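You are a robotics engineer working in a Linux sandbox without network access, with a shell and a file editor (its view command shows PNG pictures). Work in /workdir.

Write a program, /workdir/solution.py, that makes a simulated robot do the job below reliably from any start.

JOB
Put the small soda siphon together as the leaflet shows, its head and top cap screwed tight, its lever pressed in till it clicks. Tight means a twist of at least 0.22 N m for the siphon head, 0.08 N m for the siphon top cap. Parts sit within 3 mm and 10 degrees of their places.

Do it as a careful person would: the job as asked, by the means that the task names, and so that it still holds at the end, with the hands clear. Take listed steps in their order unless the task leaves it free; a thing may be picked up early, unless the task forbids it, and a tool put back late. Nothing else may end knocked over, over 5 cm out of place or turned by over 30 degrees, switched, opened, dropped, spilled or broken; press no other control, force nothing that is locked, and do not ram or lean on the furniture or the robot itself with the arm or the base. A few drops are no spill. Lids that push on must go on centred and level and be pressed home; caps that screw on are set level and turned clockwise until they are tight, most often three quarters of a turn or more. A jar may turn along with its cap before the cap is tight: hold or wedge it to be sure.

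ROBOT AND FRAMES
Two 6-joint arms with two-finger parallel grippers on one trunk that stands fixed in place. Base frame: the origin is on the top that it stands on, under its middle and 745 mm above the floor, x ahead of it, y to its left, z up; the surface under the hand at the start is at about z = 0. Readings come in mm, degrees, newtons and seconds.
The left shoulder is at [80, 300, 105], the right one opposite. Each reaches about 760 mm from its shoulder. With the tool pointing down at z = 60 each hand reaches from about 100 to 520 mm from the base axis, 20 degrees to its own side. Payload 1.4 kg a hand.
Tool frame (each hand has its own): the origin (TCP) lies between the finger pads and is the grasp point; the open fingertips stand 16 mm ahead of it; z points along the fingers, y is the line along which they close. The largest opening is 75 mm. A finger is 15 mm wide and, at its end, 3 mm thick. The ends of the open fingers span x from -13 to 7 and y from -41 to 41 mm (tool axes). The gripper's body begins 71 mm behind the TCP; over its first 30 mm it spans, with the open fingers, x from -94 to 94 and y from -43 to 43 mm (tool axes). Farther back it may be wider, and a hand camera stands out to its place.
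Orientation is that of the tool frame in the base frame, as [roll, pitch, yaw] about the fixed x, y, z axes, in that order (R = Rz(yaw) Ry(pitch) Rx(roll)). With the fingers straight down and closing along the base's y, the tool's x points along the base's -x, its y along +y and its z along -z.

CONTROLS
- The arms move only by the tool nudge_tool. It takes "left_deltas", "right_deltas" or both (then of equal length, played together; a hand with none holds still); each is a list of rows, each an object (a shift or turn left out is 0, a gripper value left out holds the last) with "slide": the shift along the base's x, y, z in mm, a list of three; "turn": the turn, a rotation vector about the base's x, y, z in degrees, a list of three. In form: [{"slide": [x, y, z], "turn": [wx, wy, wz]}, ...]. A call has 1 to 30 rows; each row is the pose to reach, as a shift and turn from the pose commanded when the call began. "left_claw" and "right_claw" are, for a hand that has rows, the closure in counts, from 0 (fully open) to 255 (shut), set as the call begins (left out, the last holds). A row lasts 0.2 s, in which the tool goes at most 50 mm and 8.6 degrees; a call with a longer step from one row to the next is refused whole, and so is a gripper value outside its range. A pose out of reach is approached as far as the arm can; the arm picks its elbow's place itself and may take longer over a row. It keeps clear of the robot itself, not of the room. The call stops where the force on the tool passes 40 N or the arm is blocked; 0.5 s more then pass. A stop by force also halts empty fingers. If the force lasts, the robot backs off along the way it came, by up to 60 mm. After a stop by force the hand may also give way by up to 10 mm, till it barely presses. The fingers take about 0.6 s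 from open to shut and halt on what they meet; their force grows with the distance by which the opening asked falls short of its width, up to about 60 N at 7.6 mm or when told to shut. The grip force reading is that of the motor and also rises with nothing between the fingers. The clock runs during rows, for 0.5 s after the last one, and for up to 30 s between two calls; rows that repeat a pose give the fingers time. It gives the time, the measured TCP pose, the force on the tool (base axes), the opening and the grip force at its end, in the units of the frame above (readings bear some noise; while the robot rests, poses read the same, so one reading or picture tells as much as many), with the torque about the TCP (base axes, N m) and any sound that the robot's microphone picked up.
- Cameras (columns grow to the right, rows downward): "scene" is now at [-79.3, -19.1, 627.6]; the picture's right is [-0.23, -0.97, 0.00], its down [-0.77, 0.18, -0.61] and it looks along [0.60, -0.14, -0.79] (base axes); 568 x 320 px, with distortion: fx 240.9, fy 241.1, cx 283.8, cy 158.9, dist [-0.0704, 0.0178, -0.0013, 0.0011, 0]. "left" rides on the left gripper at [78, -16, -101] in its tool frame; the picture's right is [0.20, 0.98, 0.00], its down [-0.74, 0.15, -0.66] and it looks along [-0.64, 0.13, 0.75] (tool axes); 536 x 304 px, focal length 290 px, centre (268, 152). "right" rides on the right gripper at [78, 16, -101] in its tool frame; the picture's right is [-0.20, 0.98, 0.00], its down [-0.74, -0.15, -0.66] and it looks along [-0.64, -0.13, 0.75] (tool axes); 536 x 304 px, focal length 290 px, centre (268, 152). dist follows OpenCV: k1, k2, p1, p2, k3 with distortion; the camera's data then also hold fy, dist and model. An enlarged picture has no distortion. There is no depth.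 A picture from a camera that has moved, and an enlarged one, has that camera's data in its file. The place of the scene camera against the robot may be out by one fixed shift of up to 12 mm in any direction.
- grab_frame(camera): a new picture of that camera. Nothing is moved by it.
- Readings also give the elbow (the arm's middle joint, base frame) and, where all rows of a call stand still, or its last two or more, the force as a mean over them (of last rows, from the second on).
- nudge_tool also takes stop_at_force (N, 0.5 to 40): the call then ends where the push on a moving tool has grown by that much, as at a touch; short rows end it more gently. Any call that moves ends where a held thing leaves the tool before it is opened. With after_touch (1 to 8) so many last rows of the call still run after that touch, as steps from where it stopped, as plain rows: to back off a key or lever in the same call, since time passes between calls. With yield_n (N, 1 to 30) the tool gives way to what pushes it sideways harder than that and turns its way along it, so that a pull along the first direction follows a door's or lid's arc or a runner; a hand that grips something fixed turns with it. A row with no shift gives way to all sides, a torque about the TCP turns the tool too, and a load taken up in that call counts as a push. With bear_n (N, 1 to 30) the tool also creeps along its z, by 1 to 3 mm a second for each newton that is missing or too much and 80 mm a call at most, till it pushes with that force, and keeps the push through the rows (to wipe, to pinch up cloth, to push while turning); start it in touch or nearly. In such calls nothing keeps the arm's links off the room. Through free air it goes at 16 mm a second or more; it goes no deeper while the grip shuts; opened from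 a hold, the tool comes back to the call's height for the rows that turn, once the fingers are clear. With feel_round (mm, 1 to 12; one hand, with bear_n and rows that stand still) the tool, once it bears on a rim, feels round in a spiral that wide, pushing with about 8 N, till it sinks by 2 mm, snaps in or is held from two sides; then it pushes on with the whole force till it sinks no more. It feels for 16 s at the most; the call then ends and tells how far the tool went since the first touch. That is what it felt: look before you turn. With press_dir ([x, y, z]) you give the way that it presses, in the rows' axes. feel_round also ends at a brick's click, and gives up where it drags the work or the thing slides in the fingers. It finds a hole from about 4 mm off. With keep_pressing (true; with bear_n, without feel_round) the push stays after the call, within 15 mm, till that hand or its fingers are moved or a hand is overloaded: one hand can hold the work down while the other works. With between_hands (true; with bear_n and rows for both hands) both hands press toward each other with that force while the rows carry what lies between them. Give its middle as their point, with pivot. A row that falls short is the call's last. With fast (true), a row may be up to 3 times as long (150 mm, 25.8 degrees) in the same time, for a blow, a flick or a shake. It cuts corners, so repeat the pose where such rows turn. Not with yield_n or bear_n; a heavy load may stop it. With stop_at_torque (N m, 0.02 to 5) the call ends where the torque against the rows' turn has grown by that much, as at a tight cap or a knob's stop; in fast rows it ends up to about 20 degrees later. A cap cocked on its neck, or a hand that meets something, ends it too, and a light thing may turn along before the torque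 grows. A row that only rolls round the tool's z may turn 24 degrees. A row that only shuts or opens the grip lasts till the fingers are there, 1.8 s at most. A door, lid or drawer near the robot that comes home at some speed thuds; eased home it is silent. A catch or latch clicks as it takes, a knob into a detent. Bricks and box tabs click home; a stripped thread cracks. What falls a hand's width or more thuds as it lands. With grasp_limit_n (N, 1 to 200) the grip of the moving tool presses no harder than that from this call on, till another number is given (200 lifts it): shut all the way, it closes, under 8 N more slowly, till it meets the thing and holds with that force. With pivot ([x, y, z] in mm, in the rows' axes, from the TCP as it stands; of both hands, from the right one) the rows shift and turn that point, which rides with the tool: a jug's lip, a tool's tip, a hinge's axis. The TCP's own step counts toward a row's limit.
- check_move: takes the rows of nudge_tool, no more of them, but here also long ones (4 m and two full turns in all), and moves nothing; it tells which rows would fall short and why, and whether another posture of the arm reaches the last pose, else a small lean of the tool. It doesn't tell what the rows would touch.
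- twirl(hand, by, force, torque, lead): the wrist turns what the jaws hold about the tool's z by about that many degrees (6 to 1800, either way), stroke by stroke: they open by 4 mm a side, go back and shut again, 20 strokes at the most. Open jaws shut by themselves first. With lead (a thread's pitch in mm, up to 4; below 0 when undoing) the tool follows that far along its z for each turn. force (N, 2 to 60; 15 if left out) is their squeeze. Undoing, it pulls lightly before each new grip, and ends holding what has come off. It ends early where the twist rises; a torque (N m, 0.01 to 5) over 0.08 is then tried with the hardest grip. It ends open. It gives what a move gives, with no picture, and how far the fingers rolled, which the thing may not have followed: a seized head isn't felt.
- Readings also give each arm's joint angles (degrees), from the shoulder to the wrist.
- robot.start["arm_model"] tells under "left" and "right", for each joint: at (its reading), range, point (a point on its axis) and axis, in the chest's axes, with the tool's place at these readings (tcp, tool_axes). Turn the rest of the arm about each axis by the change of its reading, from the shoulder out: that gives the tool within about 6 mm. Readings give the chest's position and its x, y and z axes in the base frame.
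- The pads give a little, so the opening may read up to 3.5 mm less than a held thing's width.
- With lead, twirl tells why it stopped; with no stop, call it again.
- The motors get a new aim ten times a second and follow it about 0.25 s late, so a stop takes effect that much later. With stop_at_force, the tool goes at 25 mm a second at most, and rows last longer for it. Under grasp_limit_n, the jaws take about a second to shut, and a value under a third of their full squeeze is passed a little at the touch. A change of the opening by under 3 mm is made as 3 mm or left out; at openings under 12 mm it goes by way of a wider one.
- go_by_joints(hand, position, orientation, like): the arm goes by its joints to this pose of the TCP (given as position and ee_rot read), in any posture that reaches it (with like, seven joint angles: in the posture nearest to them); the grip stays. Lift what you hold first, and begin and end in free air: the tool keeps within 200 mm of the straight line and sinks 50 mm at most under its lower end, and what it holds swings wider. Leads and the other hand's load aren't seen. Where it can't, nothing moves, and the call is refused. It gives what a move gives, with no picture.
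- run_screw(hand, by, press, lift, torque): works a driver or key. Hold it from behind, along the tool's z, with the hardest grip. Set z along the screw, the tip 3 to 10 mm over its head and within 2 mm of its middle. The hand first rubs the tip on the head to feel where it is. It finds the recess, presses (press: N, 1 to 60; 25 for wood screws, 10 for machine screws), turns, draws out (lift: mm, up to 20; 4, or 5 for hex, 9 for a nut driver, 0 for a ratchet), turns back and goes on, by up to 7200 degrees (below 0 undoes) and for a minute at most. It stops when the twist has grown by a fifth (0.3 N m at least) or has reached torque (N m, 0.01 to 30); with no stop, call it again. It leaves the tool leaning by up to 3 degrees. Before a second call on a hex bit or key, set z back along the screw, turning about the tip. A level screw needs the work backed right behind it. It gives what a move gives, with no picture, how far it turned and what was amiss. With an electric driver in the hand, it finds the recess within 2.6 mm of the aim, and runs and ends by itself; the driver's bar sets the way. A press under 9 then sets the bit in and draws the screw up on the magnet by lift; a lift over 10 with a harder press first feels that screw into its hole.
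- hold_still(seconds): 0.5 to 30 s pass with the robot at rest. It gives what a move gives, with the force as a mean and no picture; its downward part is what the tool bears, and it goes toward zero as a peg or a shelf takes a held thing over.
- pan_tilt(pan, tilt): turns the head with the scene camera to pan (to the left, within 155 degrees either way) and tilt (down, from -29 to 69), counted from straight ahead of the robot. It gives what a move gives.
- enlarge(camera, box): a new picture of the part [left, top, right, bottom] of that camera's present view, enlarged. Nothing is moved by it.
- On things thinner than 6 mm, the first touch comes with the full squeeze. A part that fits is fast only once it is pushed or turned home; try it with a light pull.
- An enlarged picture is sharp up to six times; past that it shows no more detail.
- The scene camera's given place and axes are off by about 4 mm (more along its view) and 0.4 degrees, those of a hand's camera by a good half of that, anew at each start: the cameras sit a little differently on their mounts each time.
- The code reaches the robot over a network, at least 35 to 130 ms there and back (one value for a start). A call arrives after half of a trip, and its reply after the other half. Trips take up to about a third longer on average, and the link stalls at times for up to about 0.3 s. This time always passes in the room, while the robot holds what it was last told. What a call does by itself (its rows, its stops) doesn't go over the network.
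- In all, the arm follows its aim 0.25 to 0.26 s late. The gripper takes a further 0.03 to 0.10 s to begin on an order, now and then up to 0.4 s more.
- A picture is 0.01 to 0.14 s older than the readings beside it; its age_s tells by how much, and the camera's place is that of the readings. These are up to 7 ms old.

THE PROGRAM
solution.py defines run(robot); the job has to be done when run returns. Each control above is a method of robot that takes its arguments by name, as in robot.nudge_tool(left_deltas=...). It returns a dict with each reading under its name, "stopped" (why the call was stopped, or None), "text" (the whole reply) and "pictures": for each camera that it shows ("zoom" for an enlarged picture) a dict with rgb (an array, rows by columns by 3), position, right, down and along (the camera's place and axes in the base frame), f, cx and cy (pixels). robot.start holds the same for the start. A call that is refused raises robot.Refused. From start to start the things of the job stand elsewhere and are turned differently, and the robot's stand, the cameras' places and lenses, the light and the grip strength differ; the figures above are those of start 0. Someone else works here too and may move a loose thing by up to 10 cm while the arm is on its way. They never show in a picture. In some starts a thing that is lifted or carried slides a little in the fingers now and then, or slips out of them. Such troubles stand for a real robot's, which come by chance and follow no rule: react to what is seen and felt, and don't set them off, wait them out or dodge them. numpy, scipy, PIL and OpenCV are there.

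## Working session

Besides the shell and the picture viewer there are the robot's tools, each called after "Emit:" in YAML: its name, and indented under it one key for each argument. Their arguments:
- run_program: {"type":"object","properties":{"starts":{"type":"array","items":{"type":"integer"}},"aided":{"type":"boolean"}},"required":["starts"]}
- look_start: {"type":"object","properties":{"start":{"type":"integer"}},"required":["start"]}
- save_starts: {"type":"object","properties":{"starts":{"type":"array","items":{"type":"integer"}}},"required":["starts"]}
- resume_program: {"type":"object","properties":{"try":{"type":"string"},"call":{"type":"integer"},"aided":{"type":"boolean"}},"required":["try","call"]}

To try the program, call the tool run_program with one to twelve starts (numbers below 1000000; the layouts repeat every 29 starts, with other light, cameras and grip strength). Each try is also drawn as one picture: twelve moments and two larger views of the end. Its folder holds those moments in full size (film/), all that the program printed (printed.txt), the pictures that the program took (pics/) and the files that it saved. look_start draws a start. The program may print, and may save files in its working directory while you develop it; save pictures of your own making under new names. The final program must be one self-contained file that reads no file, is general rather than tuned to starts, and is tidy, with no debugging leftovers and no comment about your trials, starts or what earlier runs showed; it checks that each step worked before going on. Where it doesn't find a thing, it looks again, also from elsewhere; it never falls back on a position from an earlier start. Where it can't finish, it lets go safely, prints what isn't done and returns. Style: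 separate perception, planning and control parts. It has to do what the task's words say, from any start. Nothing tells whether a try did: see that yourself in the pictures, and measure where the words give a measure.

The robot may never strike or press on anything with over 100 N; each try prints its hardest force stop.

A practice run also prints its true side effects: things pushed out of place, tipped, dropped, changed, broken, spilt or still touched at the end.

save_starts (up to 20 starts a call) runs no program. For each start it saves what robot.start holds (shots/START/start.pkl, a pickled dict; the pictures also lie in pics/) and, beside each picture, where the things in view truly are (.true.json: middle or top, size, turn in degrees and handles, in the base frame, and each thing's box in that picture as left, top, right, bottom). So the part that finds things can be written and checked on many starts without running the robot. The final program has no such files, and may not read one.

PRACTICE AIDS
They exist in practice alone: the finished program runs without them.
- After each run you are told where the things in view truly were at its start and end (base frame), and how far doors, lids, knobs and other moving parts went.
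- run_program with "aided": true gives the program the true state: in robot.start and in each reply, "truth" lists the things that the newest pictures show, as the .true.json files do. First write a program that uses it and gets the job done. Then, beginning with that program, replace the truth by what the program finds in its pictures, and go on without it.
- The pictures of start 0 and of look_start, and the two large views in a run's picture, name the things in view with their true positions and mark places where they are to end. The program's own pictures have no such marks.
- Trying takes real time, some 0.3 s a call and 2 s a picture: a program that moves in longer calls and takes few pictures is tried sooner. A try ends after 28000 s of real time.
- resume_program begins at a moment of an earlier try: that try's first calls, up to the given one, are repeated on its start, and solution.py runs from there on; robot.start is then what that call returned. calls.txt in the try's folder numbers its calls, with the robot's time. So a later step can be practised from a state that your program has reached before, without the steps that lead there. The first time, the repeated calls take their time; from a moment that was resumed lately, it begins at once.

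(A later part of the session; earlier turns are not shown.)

```bash
cd /workdir && wc -l src/*.py && cat src/h_plan.py
```

```text
   200 src/a_geom.py
   191 src/b_shapes.py
   141 src/c_parts.py
   276 src/d_vision.py
   113 src/e_calib.py
   160 src/f_scene.py
   228 src/f_sight.py
   136 src/f_survey.py
   197 src/g_collide.py
   301 src/h_plan.py
   234 src/k_hand.py
   260 src/m_moves.py
   242 src/n_siphon.py
   258 src/p_job.py
    74 src/x_dev.py
  3011 total


# =====================================================================================
# Planning: grasps, postures and places
# =====================================================================================

TABLE = Planes([0, 0, 1, 0])
FOLDED = np.array([0, -14, 40, 80, 0, 0], float)
Option = collections.namedtuple('Option', 'merit hand plan')
Grasp = collections.namedtuple('Grasp', 'part tool lean dislike sequel', defaults=[None])


def best_first(options):
    return sorted(options, key=lambda option: -option.merit)


def grasp_pose(part, spin, lean):
    """The tool's pose in a part's frame."""
    rotation = hand_rotation(spin, lean)
    return pose(part.grip - rotation @ part.depth, rotation)


def grasps(thing, fitting):
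    """Grasps, with the tool's pose in the thing's frame, that suit the way it lies: for fitting it, or just for shifting it."""
    part, up = thing.part, thing.T[2, :3]
    if thing.standing or up[2] < -0.98:
        spins = [(0, 0), (180, 0)] if part.name == 'lever' else [(spin - heading(thing.T[:3, 0]), 0) for spin in range(0, 360, 15)]
    else:
        spins = [(heading(up) + side + roll, abs(roll) / 3) for side in (0, 180) for roll in (0, 10, -10, 20, -20)]
    if thing.standing and fitting:
        leans = [(part, sign * lean, 1.5 * k + (6 if sign < 0 else 0)) for k, lean in enumerate(part.leans) for sign in (1, -1)]
    elif fitting:
        leans = [(part, sign * lean, abs(lean - 65) / 10 + (3 if sign < 0 else 0))
                 for lean in range(min(part.leans), 110, 8) for sign in (1, -1)]
    else:
        leans = [(way, lean, 0) for way in [part] + SPARE_GRIPS.get(part.name, [])
                 for lean in range(-176, 180, 8) if abs(lean) <= way.steepest]
    found = [Grasp(way, grasp_pose(way, spin, lean), lean, dislike + more) for spin, more in spins for way, lean, dislike in leans]
    return [grasp for grasp in found if up @ grasp.tool[:3, 2] < -0.2]


def backed(T, distance):
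    """A tool pose drawn back from what it grips, along its fingers and, near the table, a little upward."""
    return shifted(T, distance * unit((0.4 if T[2, 3] < 125 else 0.0) * EZ - T[:3, 2]))


def slot_heading(world):
    return heading(world.bottle.T[:3, 0]) + 180


def in_reach(space, choices, least=4.0):
    """Those of some (tag, poses) that the arm can reach, as (tag, first posture, joint margin, gap to each obstacle)."""
    kept = []
    for tag, poses in choices:
        joints = list(itertools.takewhile(lambda q: joint_margin(q) >= least, map(space.model.joints_for, poses)))
        if len(joints) == len(poses):
            kept.append((tag, joints))
    if not kept:
        return []
    gaps = np.split(space.gaps(np.vstack([joints for _, joints in kept])), np.cumsum([len(joints) for _, joints in kept]))
    return [(tag, joints[0], min(map(joint_margin, joints)), each.min(0)) for (tag, joints), each in zip(kept, gaps)]


def longest_run(values, free):
    labels, count = ndimage.label(free)
    return values[labels == 1 + np.argmax(np.bincount(labels)[1:])] if count else values[:0]


class Planner:
    """Chooses postures that the arms can reach and that keep clear of everything known."""

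    def __init__(self, world, hands):
        self.world, self.hands = world, hands

    @property
    def site(self):
        return self.world.bottle.T[:3, 3] * (1, 1, 0)

    def space(self, hand, opening=None, ignore=(), busy=None):
        """What a hand, as it is or empty at an opening, must keep clear of: first the table, last any busy balls."""
        world = self.world
        obstacles = [(TABLE, 0), (world.ground, 8), (BASE_COLUMN[other(hand.side)], 5)]
        obstacles += [(solid, 10) for solid in TRUNK + BASE_BLOCKS] + [(Planes(wall), 12) for wall in world.ground.walls]
        obstacles += [(Balls(world.balls_of(thing)), thing.doubt / 3) for thing in world.loose() if thing.name not in ignore]
        if busy is not None:
            obstacles.append((Balls(busy), 8))
        return Space(hand.model, hand.balls() if opening is None else hand_balls(hand.side, opening), obstacles)

    def at_siphon(self, hand, part, opening):
        """The space of a hand that works on top of the siphon."""
        space = self.space(hand, opening, ('bottle', part.name))
        space.obstacles.append((Column(self.site, 35, 135), 0))
        return space

    def matings(self, hand, part, in_hand, spins=None):
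        """Ways to bring a held part down on the siphon. The plan is the heading of the part's x and the tool's pose."""
        tools = [(spin, pose(self.site + part.release * EZ, rot_z(spin)) @ inv(in_hand))
                 for spin in (np.arange(0, 360, 10) + heading(in_hand[2, :3]) if spins is None else spins)]
        choices = [((spin, tool), [tool, shifted(tool, EZ * (part.gates[0] - part.release + 14)), backed(tool, 35)]) for spin, tool in tools]
        found = []
        for (spin, tool), _, margin, gaps in in_reach(self.at_siphon(hand, part, part.opening), choices):
            aside = abs(wrap(heading(tool[:3, 2] - tool[:3, 0]) - heading(tool[:3, 3] - ARM_BASE[hand.side])))
            if gaps.min() > 4:
                found.append(Option(min(margin, 15) + min(gaps.min(), 20) / 2 - aside / 30, hand, (spin, tool)))
        return list(itertools.dropwhile(lambda option: not self.posts(hand, part, option.plan[1]), best_first(found)))

    def posts(self, hand, part, tool, blind=None):
        """Lookouts from which the other hand can watch a hand bring a part down till its tool is at a pose."""
        joints = np.array([hand.model.joints_for(shifted(tool, EZ * z)) for z in np.linspace(0, part.gates[0] - part.release + 14, 4)])
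        centres, radii = arm_balls(hand.model, joints, hand_balls(hand.side, part.width))
        busy = np.c_[centres.reshape(-1, 3), np.tile(radii, len(centres))]
        watcher, point = self.hands[other(hand.side)], self.site + EZ * (part.gates[0] + 3)
        return (self.lookouts(watcher, point, (30, 45, 60), (185, 215), 10, busy, blind)
                or self.lookouts(watcher, point, (30, 45, 60), (260,), 10, busy, blind))

    def grips(self, thing, fitting=True):
        """Ways to pick a thing up from where it lies. The plan is a grasp."""
        found, candidates = [], grasps(thing, fitting)
        for hand, part in itertools.product(self.hands.values(), {grasp.part: None for grasp in candidates}):
            tools = [(grasp, thing.T @ grasp.tool) for grasp in candidates if grasp.part is part]
            choices = [(grasp, [T, backed(T, 25), backed(T, part.standoff), shifted(T, EZ * part.lift)]) for grasp, T in tools]
            for grasp, joints, margin, gaps in in_reach(self.space(hand, part.opening, (thing.name,)), choices):
                room = gaps[1:].min()
                if gaps[0] > -1 and room > 1:
                    merit = min(margin, 15) + min(room, 12) + min(room, 30) / 5 + min(gaps[0], 1) - grasp.dislike - abs(joints[5]) / 40
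                    found.append(Option(merit, hand, grasp))
        return best_first(found)

    def picks(self, thing, spins=None):
        """The grips with which a thing can also be fitted, at any of some headings."""
        found, onward = [], {}
        for merit, hand, grasp in self.grips(thing):
            key = hand.side, grasp.lean, spins and round(grasp.tool[0, 2], 2)
            if key not in onward:
                onward[key] = self.matings(hand, thing.part, inv(grasp.tool), spins)
            if onward[key]:
                found.append(Option(merit + onward[key][0].merit / 2, hand, grasp))
        return best_first(found)

    def room_at(self, thing, points):
        """The distance from some points to the table's edge or to anything but one thing."""
        others = Balls(np.vstack([ROBOT_BALLS] + [self.world.balls_of(one) for one in self.world.loose() if one is not thing]))
        return np.minimum(others.distance(points), self.world.ground.lookup(self.world.ground.inset, points) - 10)

    def free_places(self, thing):
        """Points of the table between the arms, each with the room that a thing has there."""
        points = np.array([(x, y, 0) for x in range(200, 461, 20) for y in range(-200, 201, 20)], float)
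        return points, self.room_at(thing, points + 15 * EZ)

    def put_downs(self, hand, grasp, poses):
        """Those of some poses on the table at which a hand can let go of what it has grasped."""
        part = grasp.part
        choices = [(T, [T @ grasp.tool, backed(T @ grasp.tool, part.standoff), shifted(T @ grasp.tool, EZ * part.lift)]) for T in poses]
        return best_first(Option(min(margin, 15) + min(gaps[1:].min(), 20) / 2, hand, T) for T, _, margin, gaps
                          in in_reach(self.space(hand, part.opening, (part.name,)), choices) if gaps[0] > -1.5 and gaps[1:].min() > 5)

    def riddances(self, hand):
        """Poses on the table at which a hand can lay down its load as it holds it, if possible upright."""
        thing, ground = hand.load, self.world.ground
        body, grasp = thing.body, Grasp(thing.part, inv(thing.in_hand), 0, 0)
        points, room = self.free_places(thing)
        order = np.argsort(np.linalg.norm(points - (290, 0, 0), axis=1) / 5 - np.minimum(room, 130))
        for rest in body.rests[thing.name == 'tube':]:
            rolls = range(0, 360, 30) if body.round and abs(rest[2, 2]) < 0.99 else (0,)
            poses = [pose(rotation=rot_z(yaw)) @ rest @ pose(rotation=rot_z(roll)) for yaw in range(0, 360, 20) for roll in rolls]
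            for place in points[order[:60:6]]:
                placed = [shifted(T, (place - apply(T, body.centre)) * (1, 1, 0)) for T in poses]
                placed = [T for T in placed if self.room_at(thing, apply(T, body.balls[:, :3])).min() > 25]
                found = self.put_downs(hand, grasp, placed)
                if found:
                    return found
        return []

    def resettings(self, thing):
        """Grips with which a thing can be set down elsewhere, to be picked better. The grasp's sequel is its new pose."""
        points, room = self.free_places(thing)
        order = np.argsort(np.linalg.norm(points - (300, 0, 0), axis=1) / 5 - np.minimum(room, 130))
        places = [points[order[0]]] + [points[k] for k in order[:100] if norm(points[k] - points[order[0]]) > 120][:1]
        grips = self.grips(thing, fitting=False)
        grips = [grip for hand in self.hands.values() for grip in [one for one in grips if one.hand is hand][:4]]
        found = []
        for place, turn in itertools.product(places, range(0, 360, 30)):
            T = shifted(turned(thing.T, rot_z(turn), thing.centre), (place - thing.centre) * (1, 1, 0))
            ways = [(grip, way) for grip in grips for way in self.put_downs(grip.hand, grip.plan, [T])]
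            world = self.world.supposing(thing.name, T)
            for after in Planner(world, self.hands).picks(world.things[thing.name])[:1] if ways else []:
                found += [Option(grip.merit + way.merit / 2 + after.merit, grip.hand, grip.plan._replace(sequel=T)) for grip, way in ways]
        return best_first(found)

    def carries(self, site):
        """Grips with which the bottle can be carried low to a site. The grasp's sequel is the list of its poses on the way."""
        bottle, found = self.world.bottle, []
        beside, length = unit(cross(EZ, site - self.site)), norm(site - self.site)
        for merit, hand, grasp in self.grips(bottle)[:24]:
            space = self.space(hand, 66, ('bottle',))
            space.hand = np.vstack([space.hand, moved_balls(inv(grasp.tool), self.world.own_balls(bottle))])
            needed = np.minimum(space.gaps(hand.model.joints_for(bottle.T @ grasp.tool))[0] - 2, 8)
            ends = self.put_downs(hand, grasp, [pose(site, rot_z(turn) @ bottle.T[:3, :3]) for turn in sorted(range(-90, 91, 15), key=abs)])
            for height, bow, end in itertools.product((bottle.part.lift, 65), (0, 50, -50, 100, -100), ends[:3]):
                route = [shifted(blend(bottle.T, end.plan, t), 4 * t * (1 - t) * bow * beside + height * EZ)
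                         for t in np.linspace(0, 1, 3 + int((length + abs(bow)) / 25))]
                if any(np.all(gaps > needed) for *_, gaps in in_reach(space, [(None, [T @ grasp.tool for T in route])])):
                    found.append(Option(merit + end.merit / 2 - height / 8 - abs(bow) / 50, hand, grasp._replace(sequel=route)))
                    break
            if len(found) >= 6:
                break
        return best_first(found)

    def prospects(self, site):
        """How well the rest of the job would go with the bottle at a site."""
        world = self.world.supposing('bottle', pose(site, self.world.bottle.T[:3, :3]))
        planner, merits = Planner(world, self.hands), []
        for name in ORDER:
            thing = world.things[name]
            if name not in world.fitted and thing.T is not None:
                options = planner.picks(thing)
                merit = options[0].merit if options else -20
                merits.append(18 if merit < 18 and planner.grips(thing, fitting=False) else merit)
                thing.T = None
            if name == 'head':
                merits += [option.merit for option in planner.screwings(thing.part)[:1]] or [-40]
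        return float(np.minimum(merits, 30).sum() - 30 * len(merits) - max(0.0, norm(site - (310, 0, 0)) - 100) / 8)

    def best_site(self):
        """The place for the bottle at which the job should go best. It may be the present one."""
        best = self.prospects(self.site) + 4, self.site
        for site in self.sites()[:10]:
            if best[0] > -3:
                break
            merit = self.prospects(site)
            if merit > best[0] and self.carries(site):
                best = merit, site
        return best[1]

    def sites(self):
        """Places for the bottle between the two arms, the likeliest first."""
        points, room = self.free_places(self.world.bottle)
        merits = np.minimum(room, 120) - np.hypot(points[:, 0] - 310, 1.3 * points[:, 1]) / 2 - np.linalg.norm(points - self.site, axis=1) / 20
        found = []
        for k in np.argsort(-merits):
            if room[k] > 50 and all(norm(points[k] - site) > 35 for site in found):
                found.append(points[k])
        return found

    def turning_pose(self, part, height, yaw):
        return pose(self.site + height * EZ) @ grasp_pose(part, yaw, 45)

    def sweeps(self, hand, part):
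        """The headings, in clockwise order, at which a hand can grip a part on the siphon to turn it, and its postures there."""
        yaws = heading(self.site - ARM_BASE[hand.side]) + np.arange(110, -111, -5)
        choices = [(k, [self.turning_pose(part, part.seat, yaw), backed(self.turning_pose(part, part.release, yaw), 35)]) for k, yaw in enumerate(yaws)]
        free, postures = np.zeros(len(yaws), bool), np.zeros((len(yaws), 6))
        for k, joints, _, gaps in in_reach(self.at_siphon(hand, part, part.opening), choices, 6.0):
            free[k], postures[k] = gaps.min() > 8, joints
        run = longest_run(np.arange(len(yaws)), free)
        return yaws[run], postures[run]

    def screwings(self, part):
        """Ways for one hand to turn a part while the other holds the bottle. The plan is the holder's pose and the headings."""
        found = []
        for hand in self.hands.values():
            holder = self.hands[other(hand.side)]
            yaws, postures = self.sweeps(hand, part)
            if len(yaws) < 8:
                continue
            centres, radii = arm_balls(hand.model, postures, hand_balls(hand.side, part.opening))
            holds = [pose(self.site + 114 * EZ - R @ (0, 0, 9), R) for R in (hand_rotation(yaw, 85) for yaw in range(-180, 180, 10))]
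            for hold, joints, margin, gaps in in_reach(self.space(holder, 75, ('bottle', part.name)), [(T, [T, backed(T, 28), backed(T, 60)]) for T in holds]):
                if gaps[0] > 0 and gaps[1:].min() > 3:
                    arm = arm_balls(holder.model, joints, hand_balls(holder.side, 75))
                    run = longest_run(yaws, (Balls(np.c_[arm[0][0], arm[1]]).distance(centres) - radii).min(1) > 10)
                    if len(run) >= 8:
                        spare = max(0, len(run) - 23) // 2
                        merit = min(len(run), 25) * 0.6 + min(margin, 15) * 0.6 + min(gaps[1:].min(), 16) / 2
                        found.append(Option(merit, hand, (hold, run[spare], run[-1 - spare])))
        return best_first(found)

    def rests(self, hand, shun=None):
        """A posture out of the way, also of some balls to be shunned."""
        outward = 1 if hand.side == 'left' else -1
        postures = np.array([(outward * swing, *rest) for swing in (0, 25, 50, 80, -20)
                             for rest in (FOLDED[1:], (-25, 90, 55, 0, 0), (-30, 75, 50, 0, 0))], float)
        clearance = self.space(hand, busy=shun).gaps(postures)[:, :-1].min(1)
        return postures[np.argmax(np.minimum(clearance, 45) - 0.7 * np.arange(len(postures)))]

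    def lookouts(self, hand, point, leans, distances, least, busy=None, blind=None):
        """Postures from which a hand's camera sees a point past a busy arm and, if one is given, across a blind direction."""
        choices = []
        for yaw, lean, distance in itertools.product(range(-180, 180, 15), leans, distances):
            rotation, sight = hand_rotation(yaw, lean), hand_rotation(yaw, lean + 24)[:, 2]
            choices.append(((yaw, lean, distance, sight), [pose(point - distance * sight - rotation @ (78, 0, -101), rotation)]))
        screens = [self.world.balls_of(thing) for thing in self.world.loose() if norm((thing.centre - point)[:2]) > 30]
        screen = Balls(np.vstack([ROBOT_BALLS] + screens + ([] if busy is None else [busy])))
        found = []
        for (yaw, lean, distance, sight), joints, margin, gaps in in_reach(self.space(hand, 75, busy=busy), choices):
            if gaps[:-1].min() > least and gaps[-1] > 5:
                clear = screen.distance(point - np.linspace(25, distance, 14)[:, None] * sight).min()
                across = 0 if blind is None else 30 * abs(math.sin(math.radians(yaw - blind)))
                merit = across + min(gaps[:-1].min() - least, 20) / 3 + min(margin, 10) / 2 + min(clear, 12)
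                found.append(Option(merit - distance / 15 - abs(lean - np.mean(leans)) / 10 - abs(joints[5]) / 40, hand, joints))
        return best_first(found)
```

```bash
cd /workdir && cat src/p_job.py && cat src/c_parts.py
```

```text
# =====================================================================================
# The job
# =====================================================================================

class Job:
    """The steps of the leaflet. Each starts from what is known of the table, so that it can be tried again."""

    TRIES = 6

    def __init__(self, robot):
        self.mover = Mover(robot)
        self.link, self.world, self.hands = self.mover.link, self.mover.world, self.mover.hands
        self.eyes, self.planner, self.survey = self.mover.eyes, self.mover.planner, Survey(self.mover.eyes)
        self.steps = [('look at the table', self.prepare), ('stand the bottle between the arms', self.site_bottle)]
        for name in ORDER:
            self.steps.append((f'put the {name} in place', functools.partial(self.fit, self.world.things[name])))
            if PARTS[name].pitch:
                self.steps.append((f'screw the {name} tight', functools.partial(self.screw, PARTS[name])))
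        self.steps.append(('take the hands clear', self.clear))

    def run(self):
        while self.steps:
            title, step = self.steps[0]
            checkpoint(self, title)
            if not self.persist(step):
                with contextlib.suppress(Trouble):
                    self.clear()
                print('Not done: ' + '; '.join(title for title, _ in self.steps))
                return
            self.steps.pop(0)
            self.mover.tried = []
        print('The siphon is put together.')

    def persist(self, step):
        for attempt in range(self.TRIES):
            try:
                if attempt:
                    self.recover()
                step()
                return True
            except Trouble as trouble:
                print(f'Trouble: {trouble}')
        return False

    # ---- finding things

    def missing(self):
        held = [hand.load for hand in self.hands.values()]
        return [thing for thing in self.world.things.values() if thing.T is None and thing.name not in self.world.fitted and thing not in held]

    def prepare(self):
        self.world.ground.learn(self.eyes.camera('scene'))
        for hand in self.hands.values():
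            self.mover.rise(hand)
            if not self.eyes.measure_mount(hand):
                self.eyes.measure_mount(hand)
        for hand in self.hands.values():
            hand.travel([hand.joints, FOLDED])
        self.link.call('pan_tilt', pan=0, tilt=55)
        self.survey.find('scene', self.missing(), closely=True)
        for hand in self.hands.values():
            self.take_bearings(hand)
            self.mover.rest(hand)
        self.hunt(list(self.world.things.values()))

    def take_bearings(self, hand):
        """Learn where a hand truly is, by looking at standing things from two sides and from a safe distance."""
        marks = [thing for thing in self.world.loose() if thing.standing and thing.name not in ('tube', 'spring')]
        blind, looks = None, 0
        for thing in marks[:3] * 2:
            point = apply(thing.T, thing.shape.middle)
            for lookout in self.planner.lookouts(hand, point, (10, 25, 40), (270, 330), 25 if looks else 45, blind=blind)[:1]:
                self.mover.go(hand, lookout.plan)
                if self.eyes.sight(hand, thing):
                    blind, looks = heading(point - self.eyes.camera(hand.side).eye), looks + 1
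                    near = sorted(marks, key=lambda mark: norm(mark.centre - hand.pose[:3, 3]))
                    list(itertools.islice((mark for mark in near if mark is not thing and self.eyes.glance(hand, mark)), 2))
            if looks == 2:
                return
        raise Trouble(f'the {hand.side} hand cannot take its bearings')

    def viewpoints(self):
        """Cameras to search with, each brought into place when its turn comes, and whether to search closely."""
        for camera in ('scene',) + SIDES:
            yield camera, False
        for hand in self.hands.values():
            self.mover.rest(hand)
        yield 'scene', True
        for point in self.survey.hiding_places():
            lookouts = [option for hand in self.hands.values() if hand.load is None
                        for option in self.planner.lookouts(hand, point, (-15, 0, 15, 30), (300, 370), 30)]
            for _, hand, joints in best_first(lookouts)[:1]:
                hand.open()
                self.mover.go(hand, joints)
                yield hand.side, False

    def make_sure(self, thing):
        """Take a close look at a thing that has been found only dimly. Tells whether its place is known after that."""
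        hand = self.mover.look_down_on(thing, self.hands.values()) if thing.T is not None and thing.dim else None
        if hand is not None:
            if thing.tumbled:
                self.survey.find(hand.side, [thing])
            if not self.eyes.sight(hand, thing):
                thing.lose()
        return thing.T is not None

    def hunt(self, things):
        """Search for things from more and more places. Gives those that are still missing."""
        things = [thing for thing in things if not self.make_sure(thing)]
        for camera, closely in self.viewpoints() if things else ():
            self.survey.find(camera, things, closely)
            things = [thing for thing in things if not self.make_sure(thing)]
            if not things:
                break
        return things

    def check_table(self):
        """Find again whatever has gone from its place."""
        gone = self.survey.vanished() + [thing for thing in self.world.loose() if thing.suspect]
        print('  gone', [thing.name for thing in gone])
        for thing in gone:
            thing.lose()
        self.hunt([thing for thing in self.missing() if thing in gone])

    def recover(self):
        for hand in self.hands.values():
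            hand.relax(keep_weight=True)
            if hand.load is not None:
                with contextlib.suppress(Trouble):
                    self.mover.check_load(hand)
        self.check_table()

    def need(self, *things):
        for thing in self.hunt([thing for thing in self.missing() if thing in things]):
            raise Trouble(f'the {thing.name} cannot be found')

    def holder_of(self, thing):
        return next((hand for hand in self.hands.values() if hand.load is thing), None)

    # ---- the steps

    def site_bottle(self):
        bottle = self.world.bottle
        self.set_down_loads()
        self.need(bottle)
        site = self.planner.best_site()
        print('site', site, self.planner.site)
        if norm(site - self.planner.site) > 1:
            self.mover.carry_bottle(site)

    def set_down_loads(self):
        for hand in self.hands.values():
            if hand.load is not None:
                self.mover.lay_down(hand)

    def fit(self, thing):
        self.need(self.world.bottle)
        if thing.name not in self.world.fitted:
            self.put_in(thing)
        self.check_seat(thing)

    def put_in(self, thing):
        self.need(thing)
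        hand = self.holder_of(thing) or self.fetch(thing)
        self.check_table()
        self.need(self.world.bottle)
        matings = self.planner.matings(hand, thing.part, thing.in_hand, [self.mover.find_slot()] if thing.name == 'lever' else None)
        matings = best_first(option._replace(merit=option.merit - self.mover.wariness(hand, option.plan[1])) for option in matings)
        if not matings or matings[0].merit < -2:
            self.set_down_loads()
            self.mover.tried = []
            raise Trouble(f'the {thing.name} cannot be fitted as it is held')
        spin, tool = matings[0].plan
        self.mover.tried.append((hand, tool))
        mating = Mating(self.mover, hand, spin)
        mating.present()
        mating.insert()
        mating.let_go()

    def check_seat(self, thing):
        """Make sure that a part has stayed where it was put: by seeing it there, or else by finding it nowhere else."""
        guess = self.world.bottle.T @ self.world.fitted[thing.name]
        T = self.mover.find_seated(thing, guess)
        print('seated', thing.name, None if T is None else (T[:3, 3] - guess[:3, 3], np.degrees(T[:2, 2])))
        if T is None:
            self.world.unfit(thing)
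            if not self.hunt([thing]) and not thing.dim:
                raise Trouble(f'the {thing.name} has fallen off the siphon')
            self.world.fit(thing, guess)
        elif T[2, 3] > guess[2, 3] + 2.8:
            raise Trouble(f'the {thing.name} sits too high')
        elif thing.part.pitch:
            self.world.fit(thing, T)

    def fetch(self, thing):
        """Pick a part up, after whatever it takes to make that possible. Gives the hand."""
        def merit(spins):
            return max([option.merit for option in self.planner.picks(thing, spins)], default=-99)

        if merit(None) < 20 and self.planner.resettings(thing):
            self.mover.reset(thing)
        if thing.name == 'lever':
            slot, turns = self.mover.find_slot(), np.arange(0, 360, 10)
            merits = np.array([merit([slot - turn]) for turn in turns])
            steady = ndimage.minimum_filter1d(merits, 3, mode='wrap') - turns / 60
            print('lever merits', merits.round())
            if merits[0] < steady.max() - 4:
                self.turn_siphon(turns[np.argmax(steady)])
                self.mover.find_slot()
        return self.mover.pick(thing, lambda: self.planner.picks(thing, [slot_heading(self.world)] if thing.name == 'lever' else None))[0]

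    def turn_siphon(self, angle):
        """Turn the whole siphon clockwise by its tight head."""
        head = PARTS['head']
        yaws, hand = max(((self.planner.sweeps(hand, head)[0], hand) for hand in self.hands.values()), key=lambda way: len(way[0]))
        if len(yaws) < 6:
            raise Trouble('no hand can turn the siphon')
        spare = max(0, len(yaws) - 23) // 2
        goal = slot_heading(self.world) - angle
        with Turning(self.mover, hand, head, yaws[spare], yaws[-1 - spare]) as turning:
            for _ in range(10):
                turning.wind_back()
                self.mover.confirm(hand, self.world.bottle)
                left = (slot_heading(self.world) - goal + 20) % 360 - 20
                if left < 5:
                    return
                turning.stroke(min(left, turning.first - turning.last))

    def screw(self, part):
        self.need(self.world.bottle)
        ways = self.planner.screwings(part)
        if not ways:
            raise Trouble(f'there is no way to screw the {part.name} on')
        _, hand, (hold, first, last) = ways[0]
        holder, thing = self.mover.partner(hand), self.world.things[part.name]
        with self.mover.holding(holder, hold), Turning(self.mover, hand, part, first, last, holder) as turning:
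            firm = turning.tighten()
        if part.name == 'head':
            self.mover.find_slot()
        T = self.mover.find_seated(thing, self.world.bottle.T @ self.world.fitted[part.name])
        if T is None:
            raise Trouble(f'the {part.name} cannot be seen on the siphon')
        print('screwed', T[:3, 3], heading(T[:3, 0]))
        self.world.fit(thing, T)
        if not firm or T[2, 3] > part.seat + 2.2:
            raise Trouble(f'the {part.name} is not tight')
        self.world.fit(thing, pose(rotation=T[:3, :3]))

    def clear(self):
        self.set_down_loads()
        for hand in self.hands.values():
            self.mover.rest(hand)


def run(robot):
    Job(robot).run()


# =====================================================================================
# The parts. Each has its origin at its foot and z upward, as it sits in the siphon
# =====================================================================================

def _spout(*body):
    """The parts of the head that are not round: the spout and, opposite it, the slot for the lever."""
    spout = [rod((14, 0, 24.8), (44, 0, 28.6), 4.0), rod((44, 0, 28.6), (55.5, 0, 13.5), 4.0, 1.0)]
    lines = [[(-12.6, -3.3, 46), (-12.6, 3.3, 46)]]
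    for y in (-3.3, 3.3):
        lines += [[(-12.6, y, 46), (-12.6, y, 59)], [(-12.6, y, 59), (-8, y, 59)]]
    return Shape(list(body) + spout, (0, 0, 35), box(-20, -4, -3.3, 3.3, 46, 70) if body else None, lines)


def _lever():
    ring = Lathe([(3.1, 0, 0), (7, 0, 1), (7, 5, 1), (3.7, 5, 0.5), (3.1, 4.4, 1)])
    ends = [[(x, -6.7, 0.1), (x, 6.7, 0.1), (x, 6.7, top), (x, -6.7, top)] for x, top in ((20.7, 9.1), (58.8, 13.4))]
    return Shape([ring, box(6, 21, -2.45, 2.45, 0, 5), Block(*ends, 0.6)], (22, 0, 4))


_HUB = Lathe([(0, 25, 0), (15.3, 25, 0), (15.3, 1.2, 1), (16.3, 0, 0.6), (20, 0, 1), (20, 30, 1), (13, 33, 0.7),
              (13, 59, 1), (8.7, 59, 0.8), (8, 58, 0.4), (8, 34, 0), (0, 34, 0)])
SHAPES = {
    'bottle': Shape([Lathe([(0, 0, 0), (31, 0, 0.3), (33, 3, 0), (33, 121, 0), (28.8, 137, 0), (14.1, 156.6, 0), (14.1, 172, 0),
                            (14.9, 172, 1), (14.9, 183.5, 0.7), (14.3, 185, 0.5), (9.3, 185, 0.4), (9, 160, 0), (0, 160, 0)])],
                    (0, 0, 178)),
    'seal': Shape([Lathe([(4.5, 0, 0), (8.5, 0, 1), (8.5, 6, 0), (14, 6, 1), (14, 11, 1), (5.6, 11, 0.7), (4.5, 10, 1)])], (0, 0, 8)),
    'tube': Shape([Lathe([(0, 0, 0), (2.8, 0, 1), (4, 4, 0), (4, 165, 0), (10.8, 165, 1), (10.8, 168, 1), (6, 168, 0.5), (6, 175, 0.5),
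                          (5, 176, 0.5), (0, 176, 0)])], (0, 0, 168)),
    'head': _spout(_HUB),
    'hub': Shape([_HUB], (0, 0, 35)),
    'spout': _spout(),
    'plunger': Shape([Lathe([(0, 0, 0), (6.8, 0, 1), (6.8, 3, 0), (7, 3, 1), (7, 12.2, 1), (2.55, 12.2, 0.5), (2.55, 37.1, 0.5),
                             (1.7, 38, 0.5), (0, 38, 0)])], (0, 0, 15)),
    'lever': _lever(),
    'spring': Shape([Coil(5.3, 0.75, [(0, 0.75), (0.75, 1.05), (5.2, 13.95), (5.95, 14.25)])], (0, 0, 7.5)),
    'spring hull': Shape([Lathe([(0, 0, 0), (6, 0, 0), (6, 15, 0), (0, 15, 0)])], (0, 0, 7.5)),
    'cap': Shape([Lathe([(0, 0, 0), (17, 0, 1), (17, 23.2, 1), (12, 25.7, 0), (6, 27.4, 0), (0, 28, 0)])], (0, 0, 14)),
    'stand': Shape([Lathe([(0, 0, 0), (40, 0, 1), (40, 10, 0.5), (38, 12, 0.5), (21, 12, 0.5), (21, 50, 1), (5, 50, 0.5)])], (0, 0, 25)),
}


def finger_shape(opening, edges=False):
    """Both fingers in the tool's frame: as a cover for what lies behind them, or with the edges that their camera sees."""
    solids, lines = [], []
    for s in (-1, 1):
        def at(x, out, z):
            return x, s * (opening / 2 + out), z

        def section(back, z, inner, outer):
            return [at(back, inner, z), at(6.3, inner, z), at(6.3, outer, z), at(back, outer, z)]
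        if edges:
            outer = [at(5.85, 2.75, 14.3), at(5.85, 7.5, -12.2), at(5.9, 25.1, -54.3), at(5.9, 25.1, -62.2)]
            lines += list(zip(outer, outer[1:]))
            if opening > 40:
                lines += [(at(5.85, -0.4, 14.3), at(-7.7, 0, 14.3)), (at(-7.7, 0, 14.3), at(-42, 1.65, -25.7))]
        else:
            middle = section(-31, -12, 0.5, 8.2)
            solids += [Block(section(-7.7, 15, -0.4, 3.2), middle, 0), Block(middle, section(-75, -62, 2.5, 29), 0)]
    return Shape(solids or [box(0, 1, 0, 1, -200, -199, 0)], (0, 0, -5), lines=lines)


def _stack(radius, low, high, step=None):
    heights = np.linspace(low, high, max(2, int((high - low) / (step or 0.8 * radius)) + 2))
    return [(0, 0, z, radius) for z in heights]


def _wreath(radius, size, z, count=8):
    return [(*(radius - size) * direction(360 * k / count)[:2], z, size) for k in range(count)]


def _rest(height, tilt=0.0, roll=0.0):
    return pose((0, 0, height), rot_y(tilt) @ rot_z(roll))


class Body:
    """How a thing looks and lies: the balls that cover it, its tint against the table, its area in view and its resting poses,
    the usual ones first."""

    def __init__(self, name, balls, tint, area, rests, centre, usual=1):
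        self.name, self.shape, self.balls = name, SHAPES[name], np.array(balls, float)
        self.tint, self.area, self.rests, self.centre = np.array(tint), area, rests, np.array(centre, float)
        self.usual, self.unusual = rests[:usual], rests[usual:]
        self.round = name not in ('head', 'lever')
        self.radius = float(np.max(np.linalg.norm(self.balls[:, :3] - self.centre, axis=1) + self.balls[:, 3]))


BODIES = {body.name: body for body in [
    Body('bottle', _stack(34, 30, 118, 15) + _wreath(34, 12, 11) + [(0, 0, 140, 22)] + _stack(15.5, 160, 172) + _wreath(15.5, 6, 180, 6),
         tint=(-1.0, 0.14), area=8000, rests=[_rest(0)], centre=(0, 0, 80)),
    Body('stand', _wreath(40, 7, 6, 16) + _wreath(28, 9, 6) + _wreath(21, 10, 22, 6) + _wreath(21, 10, 42, 6),
         tint=(0.42, 0.07), area=4500, rests=[_rest(0)], centre=(0, 0, 18)),
    Body('tube', _stack(4.5, 4.5, 160, 8) + [(0, 0, 167, 11)],
         tint=(-0.17, 0), area=1500, rests=[_rest(12), _rest(3.8, 87.6)], centre=(0, 0, 100)),
    Body('head', _wreath(20.5, 9, 8) + _wreath(20.5, 9, 23) + _stack(13.5, 36, 47) + _wreath(13.5, 5, 55, 6)
         + [(26, 0, 26.5, 5), (35, 0, 27.5, 5), (44, 0, 28, 5), (49, 0, 22, 5), (55, 0, 15, 5.5)],
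         tint=(-0.25, 0), area=2000, centre=(3, 0, 25), usual=4,
         rests=[_rest(26.5, 103.6, 69), _rest(26.5, 103.6, -69), _rest(20, 89.5, 73), _rest(20, 89.5, -73), _rest(0), _rest(59, 180)]),
    Body('cap', _wreath(17.3, 8, 7.5) + _wreath(17.3, 8, 18) + [(0, 0, 17, 11)],
         tint=(0.8, -0.44), area=1200, rests=[_rest(0), _rest(17, 90), _rest(28, 180)], centre=(0, 0, 14)),
    Body('lever', _wreath(7.2, 3, 2.5, 5) + [(11, 0, 2.5, 3.5), (17, 0, 2.5, 3.5)] + [(x, 0, 6.5, 7.5) for x in (26, 35, 44, 54)],
         tint=(0.8, -0.44), area=750, centre=(31, 0, 6),
         rests=[_rest(0), _rest(6.9, 90, 90), _rest(6.9, 90, -90), _rest(6.7, 173.6, 180)]),
    Body('seal', _wreath(14, 4, 7.5) + [(0, 0, 5.5, 5.5)],
         tint=(0.77, -0.21), area=550, rests=[_rest(0), _rest(14, 90), _rest(11, 180)], centre=(0, 0, 7)),
    Body('plunger', [(0, 0, 6.5, 7.5)] + _stack(3, 15, 35, 5),
         tint=(0.97, 0.3), area=300, rests=[_rest(0), _rest(7, 90), _rest(9, 100)], centre=(0, 0, 13)),
    Body('spring', _wreath(7, 2.5, 2.5, 6) + _wreath(7, 2.5, 7.5, 6) + _wreath(7, 2.5, 12.5, 6),
         tint=(-0.2, 0), area=170, rests=[_rest(0), _rest(6, 90)], centre=(0, 0, 7.5)),
]}


class Part:
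    """How a part is handled. Its grip point meets the tool's point depth. Heights are those of its foot on the standing
    bottle: where it sits in the end, the narrow gates that it passes on the way down, and where it is let go."""

    def __init__(self, name, width, grip, depth, squeeze, leans, seat=0.0, gates=(), release=0.0, **more):
        self.name, self.body = name, BODIES[name]
        self.width, self.grip, self.depth = width, np.array(grip, float), np.array(depth, float)
        self.squeeze, self.leans, self.seat, self.gates, self.release = squeeze, leans, seat, gates, release
        self.opening = more.get('opening', min(75.0, width + 22.0))
        self.standoff, self.lift = more.get('standoff', 50.0), more.get('lift', 25.0)
        self.weight, self.steepest = more.get('weight', 0.0), more.get('steepest', 110)
        self.pitch, self.firm = more.get('pitch', 0.0), more.get('firm', 0.0)


PARTS = {part.name: part for part in [
    Part('bottle', 66, (0, 0, 106), (-1, 0, 5), 50, (60, 68, 76), weight=3.8, standoff=70, lift=20),
    Part('seal', 28, (0, 0, 9.2), (2, 0, 12.5), 15, (26, 32, 38), seat=179, gates=(185,), release=181.5),
    Part('tube', 21.6, (0, 0, 166.5), (0, 0, 9), 30, (70, 76, 64), seat=25, gates=(190,), release=35, lift=60),
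    Part('head', 26, (0, 0, 49), (-1, 0, 8), 58, (40, 50, 60), seat=172.5, gates=(201, 190), release=181, weight=0.7, pitch=3, firm=0.25, opening=44),
    Part('plunger', 5.1, (0, 0, 33.5), (1, 0, 10.5), 20, (36, 41, 47), seat=205, gates=(231.5,), release=209),
    Part('lever', 13.2, (30, 0, 8), (1, 0, 12), 45, (36, 41, 47), seat=218, gates=(243, 231.5), release=222),
    Part('spring', 12, (0, 0, 12), (1.5, 0, 11.5), 12, (36, 41, 47), seat=223, gates=(243,), release=227),
    Part('cap', 34, (0, 0, 21), (-1, 0, 7), 20, (38, 44, 52), seat=224, gates=(243, 231.5), release=228.5, pitch=1.5, firm=0.19, opening=50),
]}
SPARE_GRIPS = {'head': [Part('head', 40, (0, 0, 9), (-1, 0, 8), 45, (), weight=0.7, opening=58, steepest=180)]}
COVERED = {'head': ('seal', 'tube'), 'cap': ('plunger', 'spring')}
WITH_PLAY = {'lever': 'lever', 'spring': 'spring hull'}
ORDER = ('seal', 'tube', 'head', 'plunger', 'lever', 'spring', 'cap')
```

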